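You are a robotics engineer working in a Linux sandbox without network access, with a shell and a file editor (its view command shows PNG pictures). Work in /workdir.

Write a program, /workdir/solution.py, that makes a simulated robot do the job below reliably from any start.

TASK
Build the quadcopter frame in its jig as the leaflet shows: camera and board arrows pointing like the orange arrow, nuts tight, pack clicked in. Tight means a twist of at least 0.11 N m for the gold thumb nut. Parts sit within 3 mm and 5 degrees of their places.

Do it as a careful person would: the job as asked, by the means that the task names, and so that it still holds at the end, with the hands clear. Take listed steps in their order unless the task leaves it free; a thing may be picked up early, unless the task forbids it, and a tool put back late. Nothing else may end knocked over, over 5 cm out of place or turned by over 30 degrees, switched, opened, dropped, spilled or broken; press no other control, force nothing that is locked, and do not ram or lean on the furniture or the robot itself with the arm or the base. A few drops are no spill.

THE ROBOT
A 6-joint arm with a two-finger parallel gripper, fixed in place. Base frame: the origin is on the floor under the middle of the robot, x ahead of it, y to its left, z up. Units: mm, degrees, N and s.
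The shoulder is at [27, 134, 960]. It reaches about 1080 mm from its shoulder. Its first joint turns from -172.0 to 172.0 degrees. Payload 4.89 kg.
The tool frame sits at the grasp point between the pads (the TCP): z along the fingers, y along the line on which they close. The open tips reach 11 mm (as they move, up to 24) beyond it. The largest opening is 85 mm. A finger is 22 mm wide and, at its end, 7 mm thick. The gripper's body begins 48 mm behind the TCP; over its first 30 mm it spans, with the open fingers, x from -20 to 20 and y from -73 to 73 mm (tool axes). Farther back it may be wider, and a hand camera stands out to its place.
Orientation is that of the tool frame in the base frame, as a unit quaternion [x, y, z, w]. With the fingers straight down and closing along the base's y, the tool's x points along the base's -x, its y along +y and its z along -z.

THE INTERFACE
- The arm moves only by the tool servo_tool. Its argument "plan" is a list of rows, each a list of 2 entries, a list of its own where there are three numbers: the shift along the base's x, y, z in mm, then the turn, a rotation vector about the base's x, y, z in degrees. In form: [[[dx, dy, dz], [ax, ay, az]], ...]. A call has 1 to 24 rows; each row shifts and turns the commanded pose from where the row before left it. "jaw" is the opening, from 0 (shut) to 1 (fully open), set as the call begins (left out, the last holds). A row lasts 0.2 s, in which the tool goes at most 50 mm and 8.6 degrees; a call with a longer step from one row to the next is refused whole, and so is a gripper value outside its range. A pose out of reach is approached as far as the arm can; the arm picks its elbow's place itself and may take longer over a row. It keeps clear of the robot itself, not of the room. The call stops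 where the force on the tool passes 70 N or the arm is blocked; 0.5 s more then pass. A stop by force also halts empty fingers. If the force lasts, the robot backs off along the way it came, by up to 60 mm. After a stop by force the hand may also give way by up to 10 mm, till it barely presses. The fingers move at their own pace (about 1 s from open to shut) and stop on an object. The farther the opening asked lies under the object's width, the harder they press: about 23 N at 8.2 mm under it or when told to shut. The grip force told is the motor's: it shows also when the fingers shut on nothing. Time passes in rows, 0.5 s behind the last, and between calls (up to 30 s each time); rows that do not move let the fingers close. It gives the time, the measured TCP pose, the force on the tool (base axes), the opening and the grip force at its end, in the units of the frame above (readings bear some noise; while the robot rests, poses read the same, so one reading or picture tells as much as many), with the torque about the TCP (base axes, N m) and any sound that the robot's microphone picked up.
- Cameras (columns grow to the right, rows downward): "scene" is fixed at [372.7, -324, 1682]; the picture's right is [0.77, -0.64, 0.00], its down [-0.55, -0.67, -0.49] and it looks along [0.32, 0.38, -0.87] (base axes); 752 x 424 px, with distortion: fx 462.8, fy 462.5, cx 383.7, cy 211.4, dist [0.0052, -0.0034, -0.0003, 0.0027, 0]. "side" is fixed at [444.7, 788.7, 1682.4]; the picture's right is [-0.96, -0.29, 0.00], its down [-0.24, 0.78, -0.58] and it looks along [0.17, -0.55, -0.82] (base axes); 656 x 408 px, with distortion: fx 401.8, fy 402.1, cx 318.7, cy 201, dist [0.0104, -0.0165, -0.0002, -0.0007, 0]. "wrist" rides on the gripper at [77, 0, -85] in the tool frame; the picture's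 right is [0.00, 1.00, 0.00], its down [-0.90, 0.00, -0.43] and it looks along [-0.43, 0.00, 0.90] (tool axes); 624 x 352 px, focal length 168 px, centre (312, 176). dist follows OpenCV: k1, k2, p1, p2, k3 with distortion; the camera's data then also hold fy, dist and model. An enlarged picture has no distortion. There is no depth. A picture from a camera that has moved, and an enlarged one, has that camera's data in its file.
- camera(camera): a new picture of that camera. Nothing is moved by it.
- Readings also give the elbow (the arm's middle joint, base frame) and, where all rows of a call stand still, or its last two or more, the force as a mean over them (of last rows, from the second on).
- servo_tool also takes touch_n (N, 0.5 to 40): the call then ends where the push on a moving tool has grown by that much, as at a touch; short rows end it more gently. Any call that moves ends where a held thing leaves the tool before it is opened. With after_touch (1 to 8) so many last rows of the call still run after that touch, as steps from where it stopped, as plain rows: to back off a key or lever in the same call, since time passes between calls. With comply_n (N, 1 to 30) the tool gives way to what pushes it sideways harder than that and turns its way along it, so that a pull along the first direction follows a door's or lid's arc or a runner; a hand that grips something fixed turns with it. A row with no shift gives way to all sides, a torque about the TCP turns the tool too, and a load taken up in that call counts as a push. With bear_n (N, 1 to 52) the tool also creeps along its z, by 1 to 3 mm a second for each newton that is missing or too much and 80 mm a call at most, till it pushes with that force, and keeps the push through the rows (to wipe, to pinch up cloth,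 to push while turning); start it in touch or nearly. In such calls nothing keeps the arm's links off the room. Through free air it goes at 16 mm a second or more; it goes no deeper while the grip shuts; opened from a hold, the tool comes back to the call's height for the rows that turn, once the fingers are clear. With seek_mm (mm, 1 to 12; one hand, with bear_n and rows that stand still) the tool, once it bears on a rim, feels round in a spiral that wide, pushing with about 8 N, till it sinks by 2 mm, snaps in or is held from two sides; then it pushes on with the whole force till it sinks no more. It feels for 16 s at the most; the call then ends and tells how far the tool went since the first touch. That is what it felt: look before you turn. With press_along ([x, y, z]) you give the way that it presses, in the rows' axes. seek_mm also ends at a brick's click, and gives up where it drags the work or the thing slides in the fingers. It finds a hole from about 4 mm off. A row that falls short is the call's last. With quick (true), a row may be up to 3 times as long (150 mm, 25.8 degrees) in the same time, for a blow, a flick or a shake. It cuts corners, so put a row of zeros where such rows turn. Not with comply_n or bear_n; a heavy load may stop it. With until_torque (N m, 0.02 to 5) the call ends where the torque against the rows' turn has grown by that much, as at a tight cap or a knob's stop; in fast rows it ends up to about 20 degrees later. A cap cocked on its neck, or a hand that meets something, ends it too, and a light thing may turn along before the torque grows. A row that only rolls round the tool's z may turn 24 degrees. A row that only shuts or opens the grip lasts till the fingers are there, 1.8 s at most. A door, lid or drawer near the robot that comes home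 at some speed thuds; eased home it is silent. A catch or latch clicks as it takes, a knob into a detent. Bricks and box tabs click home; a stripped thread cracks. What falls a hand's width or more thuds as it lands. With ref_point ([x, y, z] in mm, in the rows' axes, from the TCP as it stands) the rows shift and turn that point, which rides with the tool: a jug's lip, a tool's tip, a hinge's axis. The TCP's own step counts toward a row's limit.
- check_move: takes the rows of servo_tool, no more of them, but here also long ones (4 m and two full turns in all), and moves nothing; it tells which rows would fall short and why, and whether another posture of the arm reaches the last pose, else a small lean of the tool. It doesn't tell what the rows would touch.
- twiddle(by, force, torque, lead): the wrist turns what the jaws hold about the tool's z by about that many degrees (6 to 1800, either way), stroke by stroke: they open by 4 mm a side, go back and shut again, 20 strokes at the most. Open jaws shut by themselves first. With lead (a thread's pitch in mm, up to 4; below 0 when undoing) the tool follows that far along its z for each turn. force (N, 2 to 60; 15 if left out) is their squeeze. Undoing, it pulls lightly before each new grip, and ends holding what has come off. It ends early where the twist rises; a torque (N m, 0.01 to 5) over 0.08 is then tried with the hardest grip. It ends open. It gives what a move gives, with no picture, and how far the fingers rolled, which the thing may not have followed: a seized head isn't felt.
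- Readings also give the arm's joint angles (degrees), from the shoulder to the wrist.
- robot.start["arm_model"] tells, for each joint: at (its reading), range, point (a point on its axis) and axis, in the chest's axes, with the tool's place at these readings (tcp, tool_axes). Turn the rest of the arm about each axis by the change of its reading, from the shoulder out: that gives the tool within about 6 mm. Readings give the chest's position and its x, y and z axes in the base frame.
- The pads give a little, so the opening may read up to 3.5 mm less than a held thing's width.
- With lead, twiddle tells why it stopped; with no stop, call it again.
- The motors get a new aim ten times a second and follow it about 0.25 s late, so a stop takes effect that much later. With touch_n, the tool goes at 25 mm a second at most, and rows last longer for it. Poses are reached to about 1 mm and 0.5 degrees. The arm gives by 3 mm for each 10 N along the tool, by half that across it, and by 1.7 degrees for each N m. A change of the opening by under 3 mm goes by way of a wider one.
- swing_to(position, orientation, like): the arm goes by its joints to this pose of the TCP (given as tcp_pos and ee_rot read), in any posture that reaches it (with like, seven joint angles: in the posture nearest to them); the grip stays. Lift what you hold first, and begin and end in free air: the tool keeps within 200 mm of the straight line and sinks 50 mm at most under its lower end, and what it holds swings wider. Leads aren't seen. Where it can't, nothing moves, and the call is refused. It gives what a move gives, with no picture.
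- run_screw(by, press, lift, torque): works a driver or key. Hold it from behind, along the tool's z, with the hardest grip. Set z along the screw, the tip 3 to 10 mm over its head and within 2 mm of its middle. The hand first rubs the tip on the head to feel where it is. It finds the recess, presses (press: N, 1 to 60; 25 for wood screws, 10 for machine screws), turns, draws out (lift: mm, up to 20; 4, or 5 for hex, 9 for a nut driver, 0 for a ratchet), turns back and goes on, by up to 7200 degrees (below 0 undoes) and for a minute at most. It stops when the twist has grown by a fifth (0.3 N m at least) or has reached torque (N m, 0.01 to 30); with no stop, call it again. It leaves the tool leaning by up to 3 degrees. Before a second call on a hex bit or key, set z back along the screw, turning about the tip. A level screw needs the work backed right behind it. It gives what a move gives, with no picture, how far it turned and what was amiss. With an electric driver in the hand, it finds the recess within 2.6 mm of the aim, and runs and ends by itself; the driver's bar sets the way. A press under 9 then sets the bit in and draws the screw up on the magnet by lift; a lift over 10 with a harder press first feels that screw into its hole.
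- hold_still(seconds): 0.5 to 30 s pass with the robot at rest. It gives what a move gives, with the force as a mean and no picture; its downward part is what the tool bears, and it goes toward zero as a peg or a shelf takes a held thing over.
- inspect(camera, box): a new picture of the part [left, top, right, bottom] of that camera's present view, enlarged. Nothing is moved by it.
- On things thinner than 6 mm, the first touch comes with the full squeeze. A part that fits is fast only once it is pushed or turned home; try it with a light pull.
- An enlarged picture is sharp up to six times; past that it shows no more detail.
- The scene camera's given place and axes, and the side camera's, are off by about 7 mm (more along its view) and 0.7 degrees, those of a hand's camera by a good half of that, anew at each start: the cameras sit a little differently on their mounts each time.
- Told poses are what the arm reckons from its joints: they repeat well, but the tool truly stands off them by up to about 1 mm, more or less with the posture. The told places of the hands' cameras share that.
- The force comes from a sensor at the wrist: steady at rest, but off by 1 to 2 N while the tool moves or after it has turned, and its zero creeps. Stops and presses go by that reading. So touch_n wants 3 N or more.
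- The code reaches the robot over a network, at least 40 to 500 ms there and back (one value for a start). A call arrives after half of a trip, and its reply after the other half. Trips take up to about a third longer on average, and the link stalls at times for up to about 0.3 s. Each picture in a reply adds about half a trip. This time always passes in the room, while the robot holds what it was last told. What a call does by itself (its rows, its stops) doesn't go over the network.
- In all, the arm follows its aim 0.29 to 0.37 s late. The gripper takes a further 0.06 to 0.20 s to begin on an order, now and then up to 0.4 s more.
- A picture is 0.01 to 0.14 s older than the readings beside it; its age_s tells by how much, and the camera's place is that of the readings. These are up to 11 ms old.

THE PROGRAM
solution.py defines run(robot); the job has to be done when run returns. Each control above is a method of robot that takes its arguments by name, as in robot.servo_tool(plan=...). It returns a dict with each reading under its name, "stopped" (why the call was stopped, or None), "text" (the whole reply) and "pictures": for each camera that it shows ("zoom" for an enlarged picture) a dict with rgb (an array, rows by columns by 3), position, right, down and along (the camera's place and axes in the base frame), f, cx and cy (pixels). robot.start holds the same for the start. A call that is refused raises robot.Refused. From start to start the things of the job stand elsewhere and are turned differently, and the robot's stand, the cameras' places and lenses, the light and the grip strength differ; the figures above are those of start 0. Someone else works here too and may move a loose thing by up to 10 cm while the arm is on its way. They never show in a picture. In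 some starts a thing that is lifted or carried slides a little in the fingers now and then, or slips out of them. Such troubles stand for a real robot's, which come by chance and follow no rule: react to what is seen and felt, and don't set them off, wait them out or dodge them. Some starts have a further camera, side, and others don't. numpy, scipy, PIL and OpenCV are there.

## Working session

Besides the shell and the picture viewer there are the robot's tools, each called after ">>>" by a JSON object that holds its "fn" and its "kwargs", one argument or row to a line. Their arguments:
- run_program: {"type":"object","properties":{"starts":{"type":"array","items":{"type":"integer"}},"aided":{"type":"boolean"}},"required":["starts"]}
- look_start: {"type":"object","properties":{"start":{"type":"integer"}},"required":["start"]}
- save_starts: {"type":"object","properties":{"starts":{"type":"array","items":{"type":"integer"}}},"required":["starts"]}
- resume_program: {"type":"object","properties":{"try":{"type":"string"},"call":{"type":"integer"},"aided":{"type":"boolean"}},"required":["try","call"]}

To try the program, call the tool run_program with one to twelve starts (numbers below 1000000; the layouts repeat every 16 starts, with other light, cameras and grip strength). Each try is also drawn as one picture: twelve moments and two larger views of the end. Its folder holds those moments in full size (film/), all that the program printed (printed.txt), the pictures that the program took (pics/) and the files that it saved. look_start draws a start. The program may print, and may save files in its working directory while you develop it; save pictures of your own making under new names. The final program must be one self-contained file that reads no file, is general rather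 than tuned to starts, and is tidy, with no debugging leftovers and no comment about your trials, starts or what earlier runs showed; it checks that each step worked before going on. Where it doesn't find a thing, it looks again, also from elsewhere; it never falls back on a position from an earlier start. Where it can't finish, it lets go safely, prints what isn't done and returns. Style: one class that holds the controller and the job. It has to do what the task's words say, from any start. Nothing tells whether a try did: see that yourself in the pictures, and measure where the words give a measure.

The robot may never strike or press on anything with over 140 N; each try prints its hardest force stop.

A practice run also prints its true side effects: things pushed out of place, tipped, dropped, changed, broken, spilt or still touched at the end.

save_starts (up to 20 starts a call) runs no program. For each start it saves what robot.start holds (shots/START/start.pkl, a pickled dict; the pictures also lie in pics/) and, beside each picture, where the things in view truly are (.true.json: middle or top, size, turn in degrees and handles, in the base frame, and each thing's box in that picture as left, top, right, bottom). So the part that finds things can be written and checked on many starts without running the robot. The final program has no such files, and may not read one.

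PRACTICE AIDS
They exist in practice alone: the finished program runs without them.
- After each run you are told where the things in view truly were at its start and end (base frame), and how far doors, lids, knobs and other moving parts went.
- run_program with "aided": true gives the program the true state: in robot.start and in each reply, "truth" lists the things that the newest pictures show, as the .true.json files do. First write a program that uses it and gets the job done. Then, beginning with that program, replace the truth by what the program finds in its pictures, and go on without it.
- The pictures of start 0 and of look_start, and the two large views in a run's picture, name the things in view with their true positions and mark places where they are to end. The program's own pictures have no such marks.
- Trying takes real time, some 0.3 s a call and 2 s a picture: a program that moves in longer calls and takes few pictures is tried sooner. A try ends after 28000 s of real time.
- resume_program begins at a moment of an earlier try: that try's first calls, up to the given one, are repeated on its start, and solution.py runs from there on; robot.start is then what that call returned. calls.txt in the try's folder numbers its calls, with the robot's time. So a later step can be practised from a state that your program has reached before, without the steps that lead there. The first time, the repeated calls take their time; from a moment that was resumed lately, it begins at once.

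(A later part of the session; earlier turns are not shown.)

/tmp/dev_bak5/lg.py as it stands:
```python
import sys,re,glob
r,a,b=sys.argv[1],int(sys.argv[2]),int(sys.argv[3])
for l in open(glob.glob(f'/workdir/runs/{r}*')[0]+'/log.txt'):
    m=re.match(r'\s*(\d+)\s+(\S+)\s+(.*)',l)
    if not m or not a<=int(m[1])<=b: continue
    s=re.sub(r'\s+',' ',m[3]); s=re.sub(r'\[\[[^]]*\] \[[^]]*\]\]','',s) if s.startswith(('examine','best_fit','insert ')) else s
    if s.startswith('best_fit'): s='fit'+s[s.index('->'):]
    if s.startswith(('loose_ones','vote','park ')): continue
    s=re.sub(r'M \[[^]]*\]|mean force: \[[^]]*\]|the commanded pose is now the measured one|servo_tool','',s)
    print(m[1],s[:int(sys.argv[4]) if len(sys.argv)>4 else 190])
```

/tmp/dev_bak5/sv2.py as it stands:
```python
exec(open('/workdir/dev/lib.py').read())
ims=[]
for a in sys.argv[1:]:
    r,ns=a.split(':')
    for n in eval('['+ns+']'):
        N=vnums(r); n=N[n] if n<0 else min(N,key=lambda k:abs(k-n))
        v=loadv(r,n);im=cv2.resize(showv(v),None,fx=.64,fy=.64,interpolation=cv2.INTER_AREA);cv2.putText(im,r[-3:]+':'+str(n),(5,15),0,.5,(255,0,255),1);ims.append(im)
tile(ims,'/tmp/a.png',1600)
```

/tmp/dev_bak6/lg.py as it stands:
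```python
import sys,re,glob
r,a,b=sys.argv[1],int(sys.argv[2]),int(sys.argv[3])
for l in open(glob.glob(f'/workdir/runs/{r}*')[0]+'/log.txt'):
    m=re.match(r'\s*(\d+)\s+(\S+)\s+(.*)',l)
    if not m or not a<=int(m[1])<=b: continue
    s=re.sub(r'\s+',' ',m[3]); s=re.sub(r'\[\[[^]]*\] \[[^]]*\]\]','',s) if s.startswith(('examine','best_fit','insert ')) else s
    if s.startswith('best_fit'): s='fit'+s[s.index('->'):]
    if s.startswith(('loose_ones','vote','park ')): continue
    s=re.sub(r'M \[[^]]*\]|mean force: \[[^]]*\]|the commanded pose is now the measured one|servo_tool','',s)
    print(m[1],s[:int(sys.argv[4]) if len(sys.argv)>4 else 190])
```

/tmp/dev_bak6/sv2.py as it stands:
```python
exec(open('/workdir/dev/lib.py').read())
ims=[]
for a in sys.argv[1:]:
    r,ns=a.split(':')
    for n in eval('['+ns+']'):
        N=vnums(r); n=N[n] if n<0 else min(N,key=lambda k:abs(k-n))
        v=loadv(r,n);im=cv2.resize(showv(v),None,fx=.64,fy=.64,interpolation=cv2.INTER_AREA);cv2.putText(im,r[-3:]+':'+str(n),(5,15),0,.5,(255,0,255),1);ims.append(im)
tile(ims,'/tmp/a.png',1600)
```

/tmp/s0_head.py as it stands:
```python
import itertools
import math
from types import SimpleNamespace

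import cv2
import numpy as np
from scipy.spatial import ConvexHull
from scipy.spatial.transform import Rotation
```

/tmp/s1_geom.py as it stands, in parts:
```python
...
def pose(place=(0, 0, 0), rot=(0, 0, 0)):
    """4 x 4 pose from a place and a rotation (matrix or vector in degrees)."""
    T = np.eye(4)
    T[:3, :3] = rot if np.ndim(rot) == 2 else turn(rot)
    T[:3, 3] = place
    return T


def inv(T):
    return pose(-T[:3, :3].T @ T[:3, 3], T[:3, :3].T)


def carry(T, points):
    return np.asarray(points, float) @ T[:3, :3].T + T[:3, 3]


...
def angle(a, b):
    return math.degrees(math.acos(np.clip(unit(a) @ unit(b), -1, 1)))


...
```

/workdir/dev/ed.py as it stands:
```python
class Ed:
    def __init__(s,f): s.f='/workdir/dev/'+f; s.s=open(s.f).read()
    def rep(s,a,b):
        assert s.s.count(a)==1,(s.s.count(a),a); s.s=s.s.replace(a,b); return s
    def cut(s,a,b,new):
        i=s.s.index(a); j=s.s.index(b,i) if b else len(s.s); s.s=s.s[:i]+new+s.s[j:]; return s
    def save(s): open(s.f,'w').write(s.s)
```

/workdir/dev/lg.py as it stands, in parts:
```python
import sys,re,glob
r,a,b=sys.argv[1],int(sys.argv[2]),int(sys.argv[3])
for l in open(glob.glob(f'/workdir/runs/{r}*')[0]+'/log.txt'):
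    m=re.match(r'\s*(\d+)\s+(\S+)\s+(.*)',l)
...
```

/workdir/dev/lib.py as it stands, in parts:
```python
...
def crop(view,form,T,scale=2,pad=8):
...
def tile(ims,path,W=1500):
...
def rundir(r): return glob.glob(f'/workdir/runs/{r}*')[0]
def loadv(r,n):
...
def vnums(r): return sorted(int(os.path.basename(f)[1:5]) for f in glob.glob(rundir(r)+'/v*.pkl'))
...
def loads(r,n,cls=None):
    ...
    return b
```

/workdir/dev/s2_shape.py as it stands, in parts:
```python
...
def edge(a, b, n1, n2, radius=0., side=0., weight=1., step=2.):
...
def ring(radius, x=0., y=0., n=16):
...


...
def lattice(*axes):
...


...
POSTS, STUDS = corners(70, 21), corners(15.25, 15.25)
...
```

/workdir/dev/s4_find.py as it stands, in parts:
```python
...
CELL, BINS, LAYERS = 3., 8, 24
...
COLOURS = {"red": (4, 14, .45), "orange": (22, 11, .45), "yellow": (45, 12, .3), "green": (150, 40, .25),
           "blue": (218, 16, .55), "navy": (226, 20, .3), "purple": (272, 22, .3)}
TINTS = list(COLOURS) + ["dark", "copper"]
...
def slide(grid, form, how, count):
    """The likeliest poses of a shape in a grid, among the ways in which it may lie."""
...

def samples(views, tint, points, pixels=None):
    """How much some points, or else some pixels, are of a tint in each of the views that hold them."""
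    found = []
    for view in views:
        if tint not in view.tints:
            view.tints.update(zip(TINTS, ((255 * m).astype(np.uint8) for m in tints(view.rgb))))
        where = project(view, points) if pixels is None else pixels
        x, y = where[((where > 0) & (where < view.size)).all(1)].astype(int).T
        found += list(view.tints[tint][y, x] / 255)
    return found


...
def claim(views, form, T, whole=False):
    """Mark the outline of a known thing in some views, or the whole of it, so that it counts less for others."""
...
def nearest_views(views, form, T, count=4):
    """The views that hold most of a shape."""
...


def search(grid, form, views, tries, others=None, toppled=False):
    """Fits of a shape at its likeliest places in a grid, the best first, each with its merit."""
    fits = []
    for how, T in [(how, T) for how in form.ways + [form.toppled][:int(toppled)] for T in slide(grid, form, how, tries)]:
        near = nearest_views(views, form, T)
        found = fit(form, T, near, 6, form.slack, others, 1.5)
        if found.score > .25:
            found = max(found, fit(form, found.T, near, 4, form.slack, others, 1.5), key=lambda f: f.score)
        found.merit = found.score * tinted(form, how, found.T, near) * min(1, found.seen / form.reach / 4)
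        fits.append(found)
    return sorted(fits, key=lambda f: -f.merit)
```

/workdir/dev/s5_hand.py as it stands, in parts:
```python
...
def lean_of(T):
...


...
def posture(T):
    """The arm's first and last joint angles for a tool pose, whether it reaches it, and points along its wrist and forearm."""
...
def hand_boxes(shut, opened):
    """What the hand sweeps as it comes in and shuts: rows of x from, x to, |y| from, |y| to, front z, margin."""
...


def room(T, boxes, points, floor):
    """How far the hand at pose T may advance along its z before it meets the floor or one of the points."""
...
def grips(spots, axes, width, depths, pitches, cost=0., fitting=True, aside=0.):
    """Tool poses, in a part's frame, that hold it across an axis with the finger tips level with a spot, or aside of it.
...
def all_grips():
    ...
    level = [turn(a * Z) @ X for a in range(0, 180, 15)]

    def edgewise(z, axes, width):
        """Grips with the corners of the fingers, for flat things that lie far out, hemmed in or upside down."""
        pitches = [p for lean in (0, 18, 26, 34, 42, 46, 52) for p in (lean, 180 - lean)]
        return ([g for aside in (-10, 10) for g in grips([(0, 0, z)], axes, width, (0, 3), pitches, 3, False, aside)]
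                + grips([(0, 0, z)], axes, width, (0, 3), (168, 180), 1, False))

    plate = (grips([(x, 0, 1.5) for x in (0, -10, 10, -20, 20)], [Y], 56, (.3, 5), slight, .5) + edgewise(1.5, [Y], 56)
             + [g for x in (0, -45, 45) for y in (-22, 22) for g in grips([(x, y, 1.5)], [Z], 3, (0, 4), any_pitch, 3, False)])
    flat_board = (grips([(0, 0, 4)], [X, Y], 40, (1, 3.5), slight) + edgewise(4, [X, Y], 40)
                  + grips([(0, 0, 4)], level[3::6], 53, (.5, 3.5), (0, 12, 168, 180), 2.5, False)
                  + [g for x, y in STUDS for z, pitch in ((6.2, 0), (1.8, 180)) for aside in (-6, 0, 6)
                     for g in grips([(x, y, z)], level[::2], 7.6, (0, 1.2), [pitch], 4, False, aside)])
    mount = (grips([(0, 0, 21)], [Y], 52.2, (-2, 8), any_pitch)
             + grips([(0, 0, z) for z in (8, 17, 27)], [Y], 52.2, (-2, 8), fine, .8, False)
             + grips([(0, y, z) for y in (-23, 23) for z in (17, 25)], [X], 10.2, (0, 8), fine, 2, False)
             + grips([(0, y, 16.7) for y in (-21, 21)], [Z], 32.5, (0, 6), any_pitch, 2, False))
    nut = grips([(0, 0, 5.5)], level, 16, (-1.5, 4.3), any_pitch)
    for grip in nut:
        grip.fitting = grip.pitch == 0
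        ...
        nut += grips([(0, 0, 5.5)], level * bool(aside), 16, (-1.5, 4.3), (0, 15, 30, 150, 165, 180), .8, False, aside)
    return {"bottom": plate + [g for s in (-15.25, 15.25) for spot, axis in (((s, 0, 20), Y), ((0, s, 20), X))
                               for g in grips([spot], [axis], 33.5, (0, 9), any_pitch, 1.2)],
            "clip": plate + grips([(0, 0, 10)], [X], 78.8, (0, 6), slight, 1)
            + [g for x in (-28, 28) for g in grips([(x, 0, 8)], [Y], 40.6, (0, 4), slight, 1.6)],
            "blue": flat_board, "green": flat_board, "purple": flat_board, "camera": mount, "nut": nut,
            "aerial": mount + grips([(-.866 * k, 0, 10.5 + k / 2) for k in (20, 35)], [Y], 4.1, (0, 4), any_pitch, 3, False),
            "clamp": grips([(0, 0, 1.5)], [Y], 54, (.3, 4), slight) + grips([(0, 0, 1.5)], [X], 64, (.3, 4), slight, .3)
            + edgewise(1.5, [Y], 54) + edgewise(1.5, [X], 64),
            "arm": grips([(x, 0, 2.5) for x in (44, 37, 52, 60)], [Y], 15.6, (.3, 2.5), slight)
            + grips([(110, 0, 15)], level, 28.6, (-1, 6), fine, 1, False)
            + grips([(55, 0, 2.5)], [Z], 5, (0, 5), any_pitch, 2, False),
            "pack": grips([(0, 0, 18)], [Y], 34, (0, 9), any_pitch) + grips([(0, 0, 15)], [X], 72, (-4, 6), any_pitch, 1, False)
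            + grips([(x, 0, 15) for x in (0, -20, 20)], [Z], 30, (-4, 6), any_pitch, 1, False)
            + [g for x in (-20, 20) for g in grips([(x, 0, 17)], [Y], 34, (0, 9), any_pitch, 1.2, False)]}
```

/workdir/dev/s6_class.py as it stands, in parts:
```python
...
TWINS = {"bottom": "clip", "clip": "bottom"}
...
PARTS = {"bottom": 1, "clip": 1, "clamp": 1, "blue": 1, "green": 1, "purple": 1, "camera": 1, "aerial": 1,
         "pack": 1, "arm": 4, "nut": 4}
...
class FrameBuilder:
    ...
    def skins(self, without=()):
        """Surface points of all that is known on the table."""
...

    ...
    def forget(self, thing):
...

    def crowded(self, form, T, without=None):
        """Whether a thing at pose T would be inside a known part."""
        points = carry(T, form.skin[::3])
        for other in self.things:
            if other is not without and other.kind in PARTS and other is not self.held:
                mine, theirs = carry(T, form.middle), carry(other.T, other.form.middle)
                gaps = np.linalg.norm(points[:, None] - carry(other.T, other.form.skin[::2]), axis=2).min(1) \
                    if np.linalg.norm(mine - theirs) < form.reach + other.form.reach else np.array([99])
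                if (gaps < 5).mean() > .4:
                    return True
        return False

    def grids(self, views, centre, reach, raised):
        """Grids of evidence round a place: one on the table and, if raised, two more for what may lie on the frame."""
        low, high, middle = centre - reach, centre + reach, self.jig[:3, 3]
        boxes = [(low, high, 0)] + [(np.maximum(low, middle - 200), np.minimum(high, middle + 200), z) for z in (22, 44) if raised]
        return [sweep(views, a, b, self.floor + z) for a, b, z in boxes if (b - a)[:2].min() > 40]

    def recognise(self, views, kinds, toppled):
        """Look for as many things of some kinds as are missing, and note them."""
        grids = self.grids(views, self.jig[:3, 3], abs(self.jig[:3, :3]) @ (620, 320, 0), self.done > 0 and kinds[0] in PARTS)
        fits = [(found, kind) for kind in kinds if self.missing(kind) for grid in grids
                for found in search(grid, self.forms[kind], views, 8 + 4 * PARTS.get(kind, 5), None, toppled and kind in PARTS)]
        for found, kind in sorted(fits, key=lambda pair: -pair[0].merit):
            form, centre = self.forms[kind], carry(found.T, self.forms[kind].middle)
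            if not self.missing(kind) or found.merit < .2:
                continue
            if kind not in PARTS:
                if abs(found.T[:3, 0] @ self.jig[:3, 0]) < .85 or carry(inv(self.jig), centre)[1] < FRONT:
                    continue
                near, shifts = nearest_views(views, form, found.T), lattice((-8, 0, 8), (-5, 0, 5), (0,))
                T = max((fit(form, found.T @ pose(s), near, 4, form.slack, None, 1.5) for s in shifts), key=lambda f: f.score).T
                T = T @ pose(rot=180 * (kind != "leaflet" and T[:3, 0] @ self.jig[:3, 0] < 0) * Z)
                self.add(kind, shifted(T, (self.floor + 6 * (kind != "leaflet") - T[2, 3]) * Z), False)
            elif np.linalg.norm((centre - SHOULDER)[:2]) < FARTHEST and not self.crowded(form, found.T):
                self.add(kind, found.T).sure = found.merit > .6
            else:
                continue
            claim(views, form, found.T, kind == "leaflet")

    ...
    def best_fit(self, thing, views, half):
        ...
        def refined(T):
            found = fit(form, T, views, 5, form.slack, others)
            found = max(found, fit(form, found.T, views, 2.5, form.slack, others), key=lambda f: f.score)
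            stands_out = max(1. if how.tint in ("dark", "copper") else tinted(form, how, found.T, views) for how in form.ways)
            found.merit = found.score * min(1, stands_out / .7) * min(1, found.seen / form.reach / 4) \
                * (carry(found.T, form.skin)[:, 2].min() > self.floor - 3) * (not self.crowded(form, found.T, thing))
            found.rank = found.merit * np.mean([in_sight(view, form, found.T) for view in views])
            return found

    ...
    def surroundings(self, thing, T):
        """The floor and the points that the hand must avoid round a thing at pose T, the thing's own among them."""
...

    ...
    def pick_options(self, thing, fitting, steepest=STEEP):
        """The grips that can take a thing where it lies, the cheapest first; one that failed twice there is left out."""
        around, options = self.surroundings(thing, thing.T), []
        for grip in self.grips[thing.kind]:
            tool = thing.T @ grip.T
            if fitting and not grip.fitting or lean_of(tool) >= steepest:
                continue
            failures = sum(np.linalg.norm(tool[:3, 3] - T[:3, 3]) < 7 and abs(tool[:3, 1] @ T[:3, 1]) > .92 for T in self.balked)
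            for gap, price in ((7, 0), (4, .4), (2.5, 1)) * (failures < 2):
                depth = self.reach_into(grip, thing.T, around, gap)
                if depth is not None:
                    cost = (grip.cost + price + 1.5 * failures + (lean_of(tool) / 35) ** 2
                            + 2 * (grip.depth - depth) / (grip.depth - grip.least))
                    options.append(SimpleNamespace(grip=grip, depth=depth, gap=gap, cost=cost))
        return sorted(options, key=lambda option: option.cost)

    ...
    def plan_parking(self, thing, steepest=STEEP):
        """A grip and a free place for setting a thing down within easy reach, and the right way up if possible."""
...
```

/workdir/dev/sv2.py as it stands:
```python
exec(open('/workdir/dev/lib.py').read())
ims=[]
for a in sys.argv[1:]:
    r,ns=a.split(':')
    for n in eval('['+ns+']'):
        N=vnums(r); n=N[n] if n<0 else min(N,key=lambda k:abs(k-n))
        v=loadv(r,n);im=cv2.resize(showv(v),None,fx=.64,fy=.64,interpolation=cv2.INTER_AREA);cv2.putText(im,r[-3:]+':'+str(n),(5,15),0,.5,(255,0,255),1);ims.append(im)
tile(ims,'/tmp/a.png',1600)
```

```bash
cd /workdir/dev; sed -i 's/(2.5, 1)) \* (failures < 2)/(2.5, 1)) * int(failures < 2)/' s6_class.py; python sm.py 028; grep -n FORCED ../runs/028*/log.txt | cut -c9-120; python lg.py 028_start274 255 300 170
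```

```text
== 028_start272
EXFAIL(arm)@55 park(nut) park(aer) DROP(bot [-12 -52 78])@115 bottom| DROP(arm [-66 79 88])@164 park(arm) arm| arm| arm| park(arm) DROP(arm [-77 -72 89])@272 EXFAIL(arm)@277 EXFAIL(arm)@289 arm| clamp| blue| green| purple| DROP(aer [-137 -20  98])@404 aerial| park(cam) DROP(cam [366 26 85])@456 camera| clip| PICKFAIL(nut)@508
== 028_start273
park(arm) STOP@121 SOUGHT-0.3 bottom| arm| PICKFAIL(arm)@164
== 028_start274
park(nut) park(arm) park(arm) bottom| [thud]@172 DROP(arm [-145 -33  88])@173 arm| SOUGHT2.3 arm| DROP(arm [-107 -43  91])@231 EXFAIL(arm)@236 arm| EXFAIL(arm)@272 park(arm) DROP(arm [ 30 -53 88])@312 park(arm) arm| DROP(cla [ 0 1 77])@365 EXFAIL(cla)@370
== 028_start276
EXFAIL(arm)@99 ...x4 park(nut) park(arm) DROP(bot [-106 -121  80])@185 bottom| DROP(arm [-175 -62  90])@233 arm| park(arm) [thud]@271 PICKFAIL(arm)@283 park(arm)
== 028_start278
i5.2 STOP@109 SOUGHT-1.1 bottom| arm| arm| park(arm) [thud]@189 DROP(arm [-48 -48 88])@190 park(arm) arm| park(arm) arm| clamp| blue| green| DROP(pur [168 -3 74])@340 EXFAIL(pur)@345 park(pur) purple| aerial| DROP(cam [76 0 85])@427 EXFAIL(cam)@432 camera| DROP(cli [ 80 -106  85])@476 EXFAIL(cli)@481 clip| DROP(nut [213 -55 79])@525 nut| EXFAIL(nut)@548 park(nut) nut| park(nut) DROP(nut [-101  1  81])@624 EXFAIL(nut)@629 nut| park(nut) DROP(nut [ 282 -137  82])@685 park(nut) nut| [snap]@737 pack|
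== 028_start280
park(arm) park(nut) bottom| arm| arm| arm| park(arm) arm| clamp| blue| DROP(gre [ 0 0 74])@285 EXFAIL(gre)@290 ...x17 EXFAIL(gre)@532
== 028_start281
park(arm) park(aer) STOP@164 SOUGHT-0.4 bottom| DROP(arm [48 48 99])@192 EXFAIL(arm)@197 park(arm) arm| park(arm) [thud]@272 DROP(arm [-274 -142  89])@273 arm| park(arm) arm| [thud]@345 DROP(arm [-352 -88  89])@346 arm| DROP(cla [81 28 77])@384 EXFAIL(cla)@389 park(cla) clamp| DROP(blu [172 41 74])@443 EXFAIL(blu)@448 blue| DROP(gre [231 43 74])@493 green| purple| aerial| [thud]@571 DROP(cam [-42 -21 93])@572 EXFAIL(cam)@578 i43.2 i42.3 SOUGHT-0.1 camera| clip| DROP(nut [107 18 79])@648 EXFAIL(nut)@653 nut| nut| DROP(nut [ 67 -81 84])@710 park(nut) nut| EXFAIL(nut)@752 park(nut) DROP(nut [355 -1 81])@793 EXFAIL(nut)@798 park(nut) park(nut) nut| [snap]@868 pack|
== 028_start282
EXFAIL(nut)@51 park(bot) park(nut) park(arm) park(nut) bottom| arm| arm| park(arm) [thud]@235 DROP(arm [-196 -108  88])@236 arm| park(arm) DROP(arm [ 7 -56 88])@292 EXFAIL(arm)@298 arm| clamp| blue| DROP(gre [16 4 73])@382 park(gre) park(gre) green| DROP(pur [269  3 73])@453 EXFAIL(pur)@458 purple| aerial| DROP(cam [150 -42 85])@521 EXFAIL(cam)@526 park(cam) camera| clip| nut| DROP(nut [-70 -21 80])@631 EXFAIL(nut)@636 nut| nut| nut| [snap]@705 pack|
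028_start272/log.txt:42: 115  230.8     FORCED bottom 7 18 [-12. -52.  78.]
028_start272/log.txt:66: 164  322.8     FORCED arm 6 19 [-66.  79.  88.]
028_start272/log.txt:137: 272  534.8     FORCED arm 9 18 [-77. -72.  89.]
028_start272/log.txt:230: 404  778.9     FORCED aerial 18 30 [-137.  -20.   98.]
028_start272/log.txt:261: 456  876.4     FORCED camera 6 23 [366.  26.  85.]
028_start274/log.txt:67: 173  287.3     FORCED arm 9 21 [-145.  -33.   88.]
028_start274/log.txt:108: 231  401.0     FORCED arm 19 28 [-107.  -43.   91.]
028_start274/log.txt:151: 312  549.1     FORCED arm 27 36 [ 30. -53.  88.]
028_start274/log.txt:185: 365  638.4     FORCED clamp 6 11 [ 0.  1. 77.]
028_start276/log.txt:73: 185  368.8     FORCED bottom 2 12 [-106. -121.   80.]
028_start276/log.txt:97: 233  458.3     FORCED arm 2 14 [-175.  -62.   90.]
028_start278/log.txt:93: 190  351.9     FORCED arm 10 16 [-48. -48.  88.]
028_start278/log.txt:194: 340  632.0     FORCED purple 5 15 [168.  -3.  74.]
028_start278/log.txt:250: 427  782.1     FORCED camera 10 16 [76.  0. 85.]
028_start278/log.txt:277: 476  866.9     FORCED clip 2 11 [  80. -106.   85.]
028_start278/log.txt:307: 525  955.4     FORCED nut 6 16 [213. -55.  79.]
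028_start278/log.txt:376: 624 1156.2     FORCED nut 3 10 [-101.    1.   81.]
028_start278/log.txt:415: 685 1273.7     FORCED nut 2 14 [ 282. -137.   82.]
028_start280/log.txt:185: 285  549.8     FORCED green 23 29 [ 0.  0. 74.]
028_start281/log.txt:87: 192  339.1     FORCED arm 9 15 [48. 48. 99.]
028_start281/log.txt:133: 273  497.1     FORCED arm 2 15 [-274. -142.   89.]
028_start281/log.txt:183: 346  627.0     FORCED arm 12 43 [-352.  -88.   89.]
028_start281/log.txt:209: 384  692.0     FORCED clamp 3 11 [81. 28. 77.]
028_start281/log.txt:247: 443  795.7     FORCED blue 5 18 [172.  41.  74.]
028_start281/log.txt:276: 493  878.0     FORCED green 9 29 [231.  43.  74.]
028_start281/log.txt:332: 572 1008.5     FORCED camera 3 12 [-42. -21.  93.]
028_start281/log.txt:386: 648 1156.3     FORCED nut 4 11 [107.  18.  79.]
028_start281/log.txt:433: 710 1257.5     FORCED nut 2 12 [ 67. -81.  84.]
028_start281/log.txt:491: 793 1427.7     FORCED nut 4 17 [355.  -1.  81.]
028_start282/log.txt:105: 236  514.0     FORCED arm 3 13 [-196. -108.   88.]
028_start282/log.txt:139: 292  630.6     FORCED arm 10 17 [  7. -56.  88.]
028_start282/log.txt:197: 382  819.4     FORCED green 21 28 [16.  4. 73.]
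028_start282/log.txt:239: 453  963.5     FORCED purple 2 14 [269.   3.  73.]
028_start282/log.txt:282: 521 1087.6     FORCED camera 8 16 [150. -42.  85.]
028_start282/log.txt:354: 631 1305.6     FORCED nut 5 10 [-70. -21.  80.]
258 see_held -> <..> [[37.14 -0.02 24.59] [ -0.2 180. 0.1]]
258 pick <arm [651.5 280.5 765.5] yaw 20 tilt 0> <plan w15.6 at[37. 0. 27.] pitch0 d2.3 gap7 c0.8> -> True
260 see_held -> <..> [[37.07 0.03 24.84] [ -0.2 179.8 0.1]]
260 line up [[ 1.19 1.36 -0.06] [ 0. 0.1 -0. ]]
262 see_held -> <..> [[37.09 0.03 24.67] [ -0.2 179.9 0.1]]
262 line up [[-0.52 -0.25 -0.12] [-0. 0.2 -0. ]]
263 *  {'touch_n': 5.0} z783.40 F [-0.2 -0.1 0. ]  w 16.00 | stopped in row 21: TOUCH
263 inserted 0.25
263 insert  33 -> True
267 in place <fit 0.55 m0.00 seen472 [[746.42 48.98 759.45] [ -0.5 0.1 135.3]]> [[-0.74 -0.46 0.85] [-0.1 0.3 0.2]]
267 fit_part arm [[0. 0. 3.] [ -0. -0. -135.]] 33 -> None
267 CHECKPOINT 267 done 4 cpu 50
272 fit-> <fit 0.12 m0.12 seen1139 >
272 examine <arm [711.3 194.1 763.1] yaw 0 tilt 0>  -> False <arm [711.3 194.1 763.1] yaw 0 tilt 0>
280 recognised <arm [681.5 219.2 755.7] yaw 129 tilt 92>?
284 fit-> <fit 0.57 m0.57 seen946 >
284 examine <arm [681.5 219.2 755.7] yaw 129 tilt 92>  -> True <arm [681.7 219.5 756.5] yaw 129 tilt 93>
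288 fit-> <fit 0.64 m0.64 seen1102 >
288 examine <arm [681.7 219.5 756.5] yaw 129 tilt 93>  -> True <arm [682.3 219.6 756.3] yaw 129 tilt 93>
288 plan_parking <arm [682.3 219.6 756.3] yaw 129 tilt 93> -> <plan w28.6 at[110. -19. 29.] pitch52.5 d2.6 gap7 c4.7>
294 see_held -> <..> [[ -12.77 -110.01 30.46] [96. 95.7 46.7]]
294 pick <arm [682.3 219.6 756.3] yaw 129 tilt 93> <plan w28.6 at[110. -19. 29.] pitch52.5 d2.6 gap7 c4.7> -> True
298 set_down [[566.71 221.4 741.19] [ -8.4 -10.5 89.8]] -> None
```

```bash
cd /workdir/dev; python lg.py 028_start274 365 500 150 | head -30; python lg.py 028_start280 285 345 150;  python sv2.py 028_start274:368,370 028_start280:288,290,302,304
```

```text
365 FORCED clamp 6 11 [ 0. 1. 77.]
365 insert  28 -> False
366 put_aside -> None
370 fit-> <fit 0.31 m0.18 seen226 >
370 examine <clamp [745.6 49.2 744.7] yaw 90 tilt 0>  -> False <clamp [745.6 49.2 744.7] yaw 90 tilt 0>
378 recognised
408 recognised
420 recognised
450 recognised
480 recognised
480 Traceback (most recent call last):
285 FORCED green 23 29 [ 0. 0. 74.]
285 insert  17 -> False
286 put_aside -> None
290 fit-> <fit 0.19 m0.19 seen648 >
290 examine <green [795. 49.1 747.2] yaw -90 tilt 0>  -> False <green [795. 49.1 747.2] yaw -90 tilt 0>
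298 recognised <green [792.6 -9. 785.9] yaw 55 tilt 165>?
302 fit-> <fit 0.37 m0.37 seen124 >
302 examine <green [792.6 -9. 785.9] yaw 55 tilt 165>  -> False <green [792.6 -9. 785.9] yaw 55 tilt 165>
302 recognised
332 recognised <green [799.1 -2.6 753.2] yaw -124 tilt 5>?
336 fit-> <fit 0.25 m0.25 seen427 >
336 examine <green [799.1 -2.6 753.2] yaw -124 tilt 5>  -> False <green [799.1 -2.6 753.2] yaw -124 tilt 5>
336 recognised
339 *  {} z864.90 F [20.5 -2.1 0.6]  w 85.10 | 
341 *  {} z905.70 F [18.6 -2.4 -0.9]  w 85.10 | 
```

View /tmp/a.png

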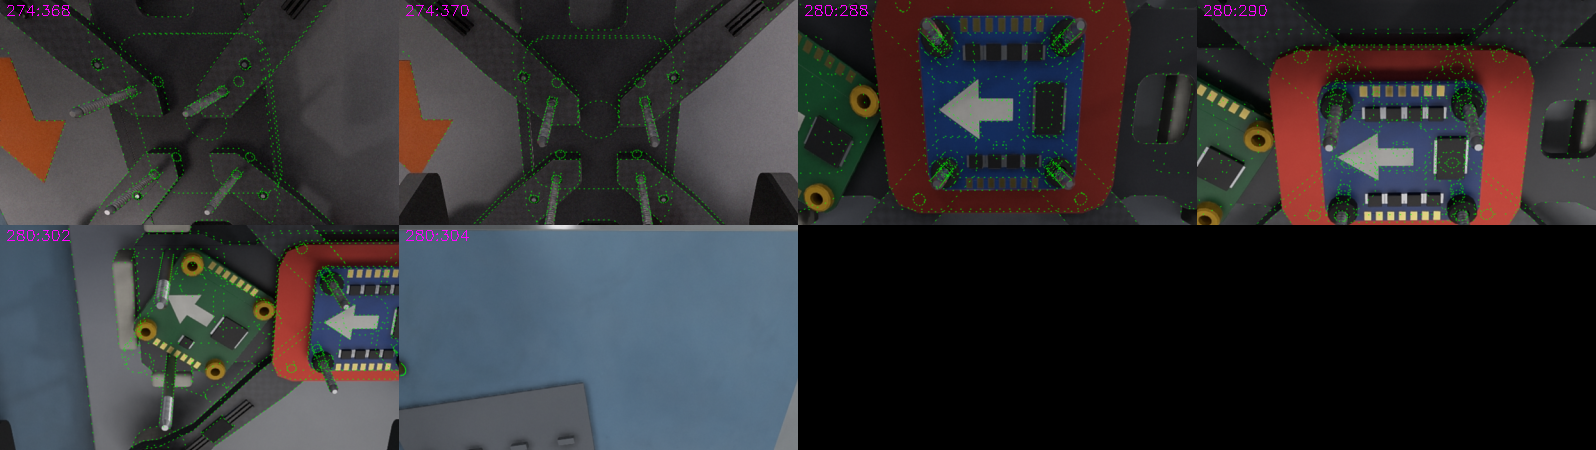

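```bash
cd /workdir/dev; grep -n "F \[" ../runs/028*/log.txt | awk -F'F \\[' '{split($2,a,"]"); n=split(a[1],f," "); m=sqrt(f[1]^2+f[2]^2+f[3]^2); if(m>13) print substr($0,9,150)}' | head -20; python sv2.py 028_start274:410,412,414,416 028_start280:336,338,340,342; sed -n 336,344p ../runs/028_start280/calls.txt | cut -c1-200
```

```text
028_start272/log.txt:33:  98  198.5       * servo_tool {} z787.30 F [ 2.9  2.3 12.7] M [-0.55  0.31 -0.26] w 50.80 | mean force: [3.03, 2.45, 12.68]
028_start280/log.txt:26:  86  161.2       * servo_tool {} z845.20 F [13.7 -2.  -0.3] M [ 0.46  1.87 -0.14] w 16.00 | 
028_start280/log.txt:27:  87  163.9       * servo_tool {} z776.10 F [15.9 -1.7  0.4] M [ 0.45  2.15 -0.19] w 16.00 | mean force: [15.97, -1.41, -0.03]
028_start280/log.txt:30:  91  175.4     * servo_tool {} z826.30 F [-14.8   1.7  -1.2] M [-0.45 -2.02  0.19] w 85.10 | 
028_start280/log.txt:31:  92  177.7     * servo_tool {} z814.20 F [-16.7   1.7  -1. ] M [-0.48 -2.25  0.21] w 85.10 | mean force: [-16.59, 1.51, -0.73
028_start280/log.txt:32:  94  180.4     * servo_tool {} z812.10 F [-16.9   1.3  -0.8] M [-0.42 -2.29  0.24] w 85.10 | mean force: [-16.7, 1.28, -0.77]
028_start280/log.txt:39: 104  207.8       * servo_tool {} z775.80 F [-13.5   1.5  -0.4] M [-0.38 -1.83  0.16] w 16.00 | mean force: [-13.54, 1.48, -0.
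028_start280/log.txt:55: 128  252.7   * servo_tool {} z866.60 F [18.2 -1.6  0.7] M [ 0.47  2.47 -0.22] w 61.90 | mean force: [18.13, -1.79, 0.38]
028_start280/log.txt:56: 130  255.8   * servo_tool {} z907.30 F [16.2 -1.8 -0.9] M [0.55 1.96 0.8 ] w 61.90 | mean force: [15.88, -1.26, -0.82]
028_start280/log.txt:63: 141  278.6     * servo_tool {} z836.60 F [13.4 -0.7  0.1] M [ 0.27  1.84 -0.14] w 85.10 | mean force: [12.89, -1.25, 0.04]
028_start280/log.txt:66: 143  281.4     * servo_tool {} z827.80 F [13.  -0.9  0.2] M [ 0.29  1.76 -0.15] w 29.50 | mean force: [12.8, -1.1, 0.13]
028_start280/log.txt:79: 156  310.5     * servo_tool {} z838.60 F [14.7 -2.1  0.7] M [ 0.48  1.97 -0.17] w 85.10 | 
028_start280/log.txt:80: 157  311.9     * servo_tool {} z821.70 F [14.  -1.9  0.8] M [ 0.48  1.91 -0.14] w 85.10 | mean force: [14.04, -1.63, 0.71]
028_start280/log.txt:81: 159  313.9     * servo_tool {} z821.00 F [13.5 -1.5  0.4] M [ 0.42  1.83 -0.12] w 85.10 | mean force: [14.29, -1.71, 0.38]
028_start280/log.txt:84: 161  316.7     * servo_tool {} z812.60 F [14.3 -1.4  0.5] M [ 0.4   1.93 -0.16] w 29.20 | mean force: [13.99, -1.63, 0.29]
028_start280/log.txt:85: 162  317.8     * servo_tool {} z812.70 F [13.9 -1.6  0.1] M [ 0.42  1.88 -0.16] w 29.20 | mean force: [13.92, -1.43, 0.2]
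028_start280/log.txt:101: 178  350.5     * servo_tool {} z844.80 F [-13.1   1.   -0.4] M [-0.31 -1.73 -0.27] w 84.80 | 
028_start280/log.txt:102: 179  353.6     * servo_tool {} z807.20 F [-15.2   1.6   0.4] M [-0.45 -1.92 -0.49] w 84.80 | mean force: [-14.76, 1.49, 0.15
028_start280/log.txt:103: 181  356.6     * servo_tool {} z824.10 F [-15.3   1.2   0.7] M [-0.39 -1.95 -0.5 ] w 84.80 | mean force: [-14.84, 1.26, 0.28
028_start280/log.txt:106: 183  359.4     * servo_tool {} z817.80 F [-15.5   1.    0.3] M [-0.36 -1.98 -0.52] w 23.90 | mean force: [-15.19, 1.38, 0.22
336 630.3 s inspect
337 636.3 s servo_tool
338 636.5 s inspect
339 641.1 s servo_tool
340 641.3 s inspect
341 644.1 s servo_tool
342 644.3 s inspect
343 649.0 s servo_tool
344 649.2 s inspect
```

View /tmp/a.png

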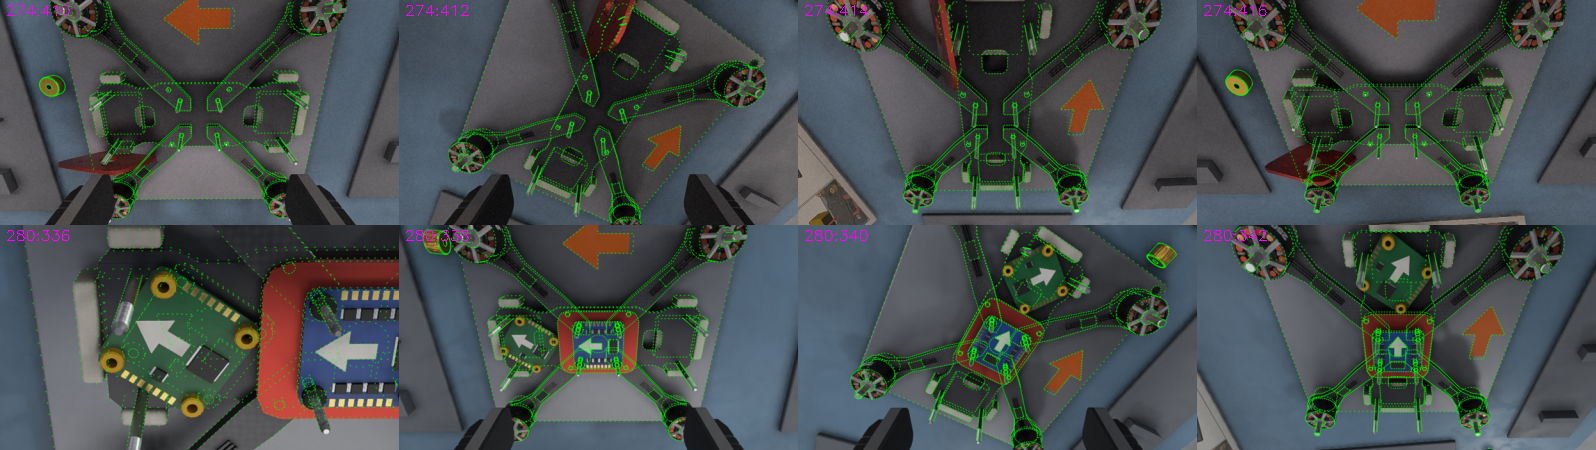

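```bash
cd /workdir/dev; python - <<'E'
from ed import Ed
e=Ed('s0_head.py')
e.rep("from scipy.spatial import","from scipy.ndimage import gaussian_filter, map_coordinates\nfrom scipy.spatial import")
e.save()
e=Ed('s4_find.py')
e.rep('''def samples(views''','''def tumbled(grid, form, count):
    """Poses, turned any way, in which a coloured shape fills the patches of a grid that show its tint most."""
    how, found = form.ways[0], []
    tint = grid.cells[:, BINS + TINTS.index(how.tint)].astype(np.float32) ** 2
    patches, tint = gaussian_filter(tint, 3), gaussian_filter(tint, .7)
    turns = Rotation.random(1500, 0).as_matrix()
    anchor, skin = how.spots.mean(0), form.skin[::len(form.skin) // 60]
    points = ((skin - anchor) @ turns.transpose(0, 2, 1)).transpose(2, 0, 1)[::-1] / CELL
    shifts = lattice(*[(-4, -2, 0, 2, 4)] * 3)
    for _ in range(2):
        peak = np.array(np.unravel_index(patches.argmax(), patches.shape))
        patches[:, max(peak[1] - 12, 0):peak[1] + 13, max(peak[2] - 12, 0):peak[2] + 13] = 0
        scores = np.array([map_coordinates(tint, points + (peak + s)[:, None, None], order=0).mean(1) for s in shifts])
        for k in np.argsort(-scores.max(0))[:count]:
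            place = grid.corner + CELL * (peak + shifts[scores[:, k].argmax()])[::-1]
            found.append(pose(place - turns[k] @ anchor, turns[k]))
    return found


def samples(views''')
e.rep('''    fits = []
    for how, T in [(how, T) for how in form.ways + [form.toppled][:int(toppled)] for T in slide(grid, form, how, tries)]:
''','''    fits, starts = [], [(how, T) for how in form.ways + [form.toppled][:int(toppled)] for T in slide(grid, form, how, tries)]
    if toppled and form.ways[0].tint in COLOURS:
        starts += [(form.ways[0], T) for T in tumbled(grid, form, 16)]
    for how, T in starts:
''')
e.save()
e=Ed('s6_class.py')
e.cut('''    def crowded(self''','''    def grids(self''','''    def crowded(self, kind, T, without=None):
        """Whether a thing at pose T would be inside a known part, or be nearly the same as one of its own kind."""
        form = self.forms[kind]
        for other in self.things:
            there = inv(other.T) @ T
            if other is without or other is self.held or other.kind not in PARTS \\
                    or np.linalg.norm(carry(there, form.middle) - other.form.middle) > form.reach + other.form.reach:
                continue
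            planes = other.form.solids
            outside = (planes[..., :3] @ carry(there, form.skin[::3]).T + planes[..., 3:]).max(1).min(0)
            if (outside < (4 if other.kind in (kind, TWINS.get(kind)) else .5)).mean() > .4:
                return True
        return False

''')
e.rep("not self.crowded(form, found.T):","not self.crowded(kind, found.T):")
e.rep("(not self.crowded(form, found.T, thing))","(not self.crowded(thing.kind, found.T, thing))")
e.save()
e=Ed('s5_hand.py')
e.rep('''    plate = (grips''','''    def pinches(spots, z, thickness):
        """Grips across the thickness of flat things, for when they stand on edge."""
        return [g for x, y in spots for g in grips([(x, y, z)], [Z], thickness, (0, 4), any_pitch, 3, False)]

    plate = (grips''')
e.rep('''             + [g for x in (0, -45, 45) for y in (-22, 22) for g in grips([(x, y, 1.5)], [Z], 3, (0, 4), any_pitch, 3, False)])
''','''             + pinches(lattice((0, -45, 45), (-22, 22)), 1.5, 3))
''')
e.rep('''(0, 12, 168, 180), 2.5, False)
''','''(0, 12, 168, 180), 2.5, False) + pinches(STUDS, 4, 7.6)
''')
e.rep('''            + edgewise(1.5, [Y], 54) + edgewise(1.5, [X], 64),
''','''            + edgewise(1.5, [Y], 54) + edgewise(1.5, [X], 64) + pinches(ring(20, n=8), 1.5, 3),
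''')
e.save()
E
cat > /tmp/t13.py <<'E'
exec(open('/workdir/dev/lib.py').read())
def state_before(r,n):
    k=max(k for k in (int(f.split('state')[1][:-4]) for f in glob.glob(rundir(r)+'/state*')) if k<=n);return loads(r,k)
ims=[]
for r,kind,sets in (('028_start274','clamp',[(371,378),(379,408),(409,420)]),('028_start280','green',[(291,298),(303,332),(337,348)])):
  for a,z in sets:
    b=state_before(r,a);b.forget([t for t in b.things if t.kind==kind][0])
    V=[loadv(r,n) for n in vnums(r) if a<=n<=z]
    for t in b.things: claim(V,t.form,t.T,t.kind=='leaflet')
    t0=time.process_time();b.recognise(V,[kind],True);dt=time.process_time()-t0
    for t in [t for t in b.things if t.kind==kind]:
        near=nearest_views(V,t.form,t.T)
        p=b.plan_parking(t)
        print(r,len(V),kind,carry(t.T,t.form.middle).round(1),'tilt %.0f'%angle(t.T[:3,2],Z),t.sure,'%.1fs'%dt,p and 'w%.0f pitch %.0f d%.1f picklean %.0f droplean %.0f goaltilt %.0f'%(p.grip.width,p.grip.pitch,p.depth,lean_of(t.T@p.grip.T),lean_of(p.goal@p.grip.T),angle(p.goal[:3,2],Z)))
        ims+=[crop(v,t.form,t.T,2,20) for v in near[:3]]
        break
    else: print(r,len(V),'not found')
tile(ims,'/tmp/a.png')
E
python /tmp/t13.py
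```

```text
028_start274 4 clamp [776.8 -21.3 769.4] tilt 103 False 6.3s w3 pitch 165 d4.0 picklean 18 droplean 46 goaltilt 45
028_start274 15 clamp [775.7 -28.9 773.4] tilt 103 False 7.4s w3 pitch 150 d4.0 picklean 14 droplean 45 goaltilt 45
028_start274 6 clamp [776.4 -24.7 779.9] tilt 107 False 6.2s w3 pitch 120 d4.0 picklean 17 droplean 45 goaltilt 45
028_start280 4 green [797.   -8.2 762.6] tilt 1 False 6.2s None
028_start280 15 green [797.3  -8.2 762.6] tilt 0 False 6.5s None
028_start280 6 green [797.   -8.3 762.8] tilt 0 False 6.9s None
```

View /tmp/a.png

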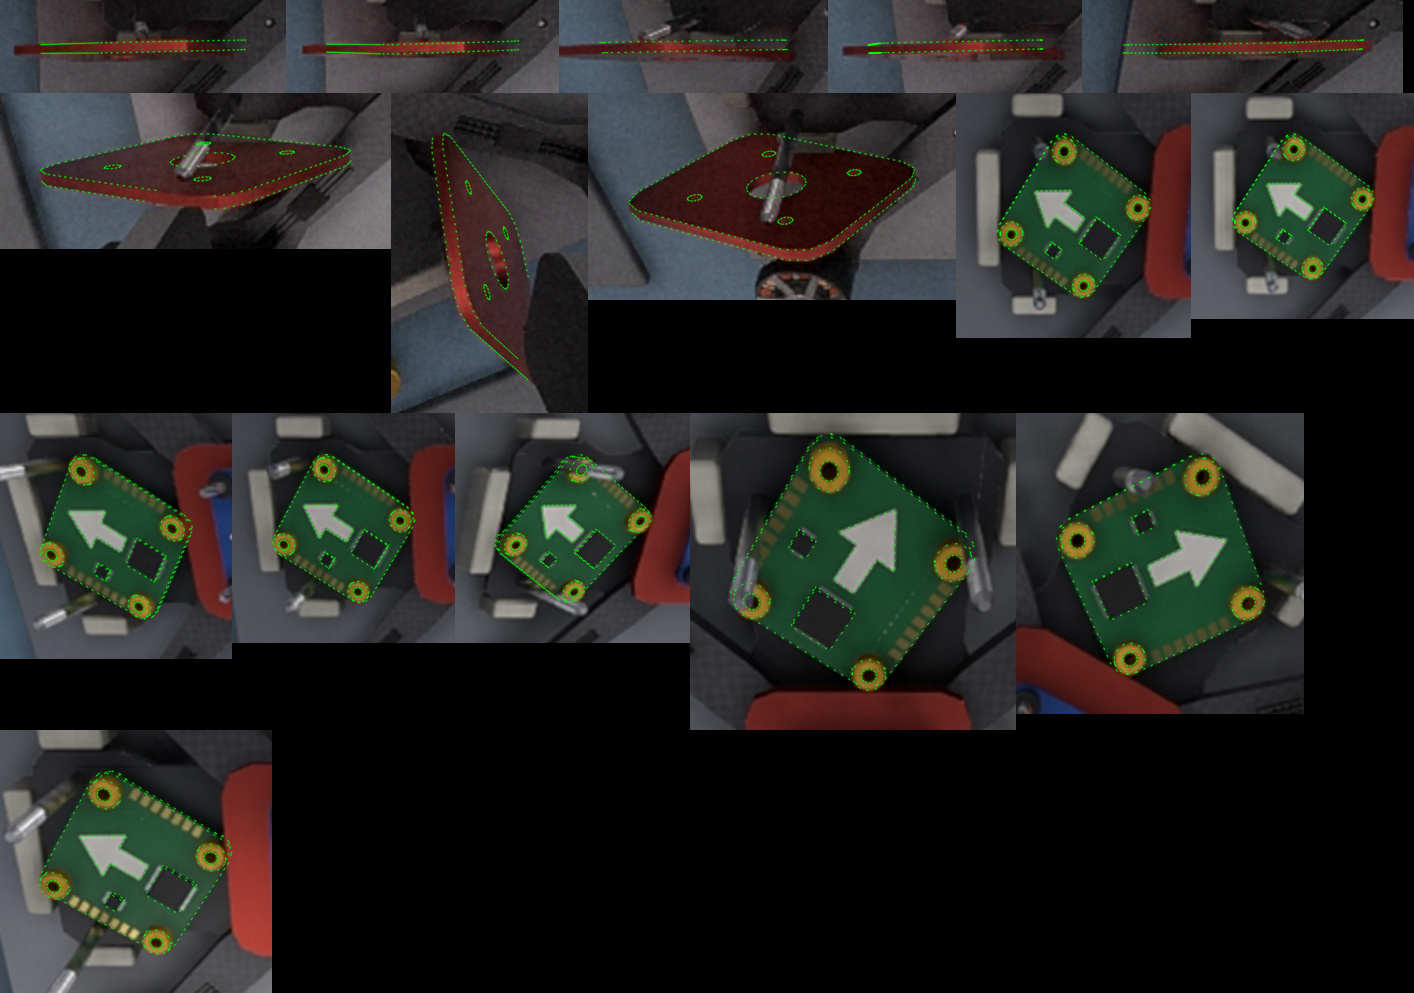

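```bash
cd /workdir/dev; cat > /tmp/t14.py <<'E'
exec(open('/workdir/dev/lib.py').read())
def state_before(r,n):
    k=max(k for k in (int(f.split('state')[1][:-4]) for f in glob.glob(rundir(r)+'/state*')) if k<=n);return loads(r,k)
b=state_before('028_start280',300)
t=[t for t in b.things if t.kind=='green'][0]
t.T=pose((797,-8.3,758.7),(0,0,-124))
def rep(t):
    pts,fl=b.surroundings(t,t.T);rows=[]
    for g in b.grips[t.kind]:
        tool=t.T@g.T
        if lean_of(tool)>60 or not posture(tool).within: continue
        r=room(tool,hand_boxes(g.width,g.width+5),pts,fl)
        rows.append((r-g.least,'w%.0f at %s pitch %.0f lean %.0f room %.1f least %.0f'%(g.width,carry(inv(b.jig),tool[:3,3]).round(),g.pitch,lean_of(tool),r,g.least)))
    for r in sorted(rows)[::-1][:12]: print(r[1])
rep(t)
# chance of a grip for flat parts lying anywhere on the bottom plate's ends
rng=np.random.default_rng(0);ok=n=0
for k in range(300):
    T=b.frame@pose((rng.uniform(50,75),rng.uniform(-20,20),3),(0,0,rng.uniform(0,360)))
    own=carry(T,t.form.skin);other=b.skins([t]);other=other[(other[:,2]>T[2,3]+1)&(np.linalg.norm(other-T[:3,3],axis=1)<60)]
    if np.linalg.norm(own[:,None]-other,axis=2).min()<1.5: continue
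    t.T=T;n+=1;ok+=bool(b.pick_options(t,False,60))
    if n>=30:break
print(ok,n)
E
python /tmp/t14.py
```

```text
w8 at [76. 12. 43.] pitch 0 lean 0 room 0.1 least 0
w8 at [76. 12. 43.] pitch 0 lean 0 room 0.1 least 0
w8 at [59. 23. 43.] pitch 0 lean 0 room 0.1 least 0
w8 at [59. 23. 43.] pitch 0 lean 0 room 0.1 least 0
w8 at [53. 24. 43.] pitch 0 lean 0 room 0.1 least 0
w8 at [53. 24. 43.] pitch 0 lean 0 room 0.1 least 0
w8 at [47. 24. 43.] pitch 0 lean 0 room 0.1 least 0
w8 at [47. 24. 43.] pitch 0 lean 0 room 0.1 least 0
w8 at [42. -2. 43.] pitch 0 lean 0 room -2.0 least 0
w8 at [42. -2. 43.] pitch 0 lean 0 room -2.0 least 0
w8 at [36. -2. 43.] pitch 0 lean 0 room -2.0 least 0
w8 at [36. -2. 43.] pitch 0 lean 0 room -2.0 least 0
1 1
```

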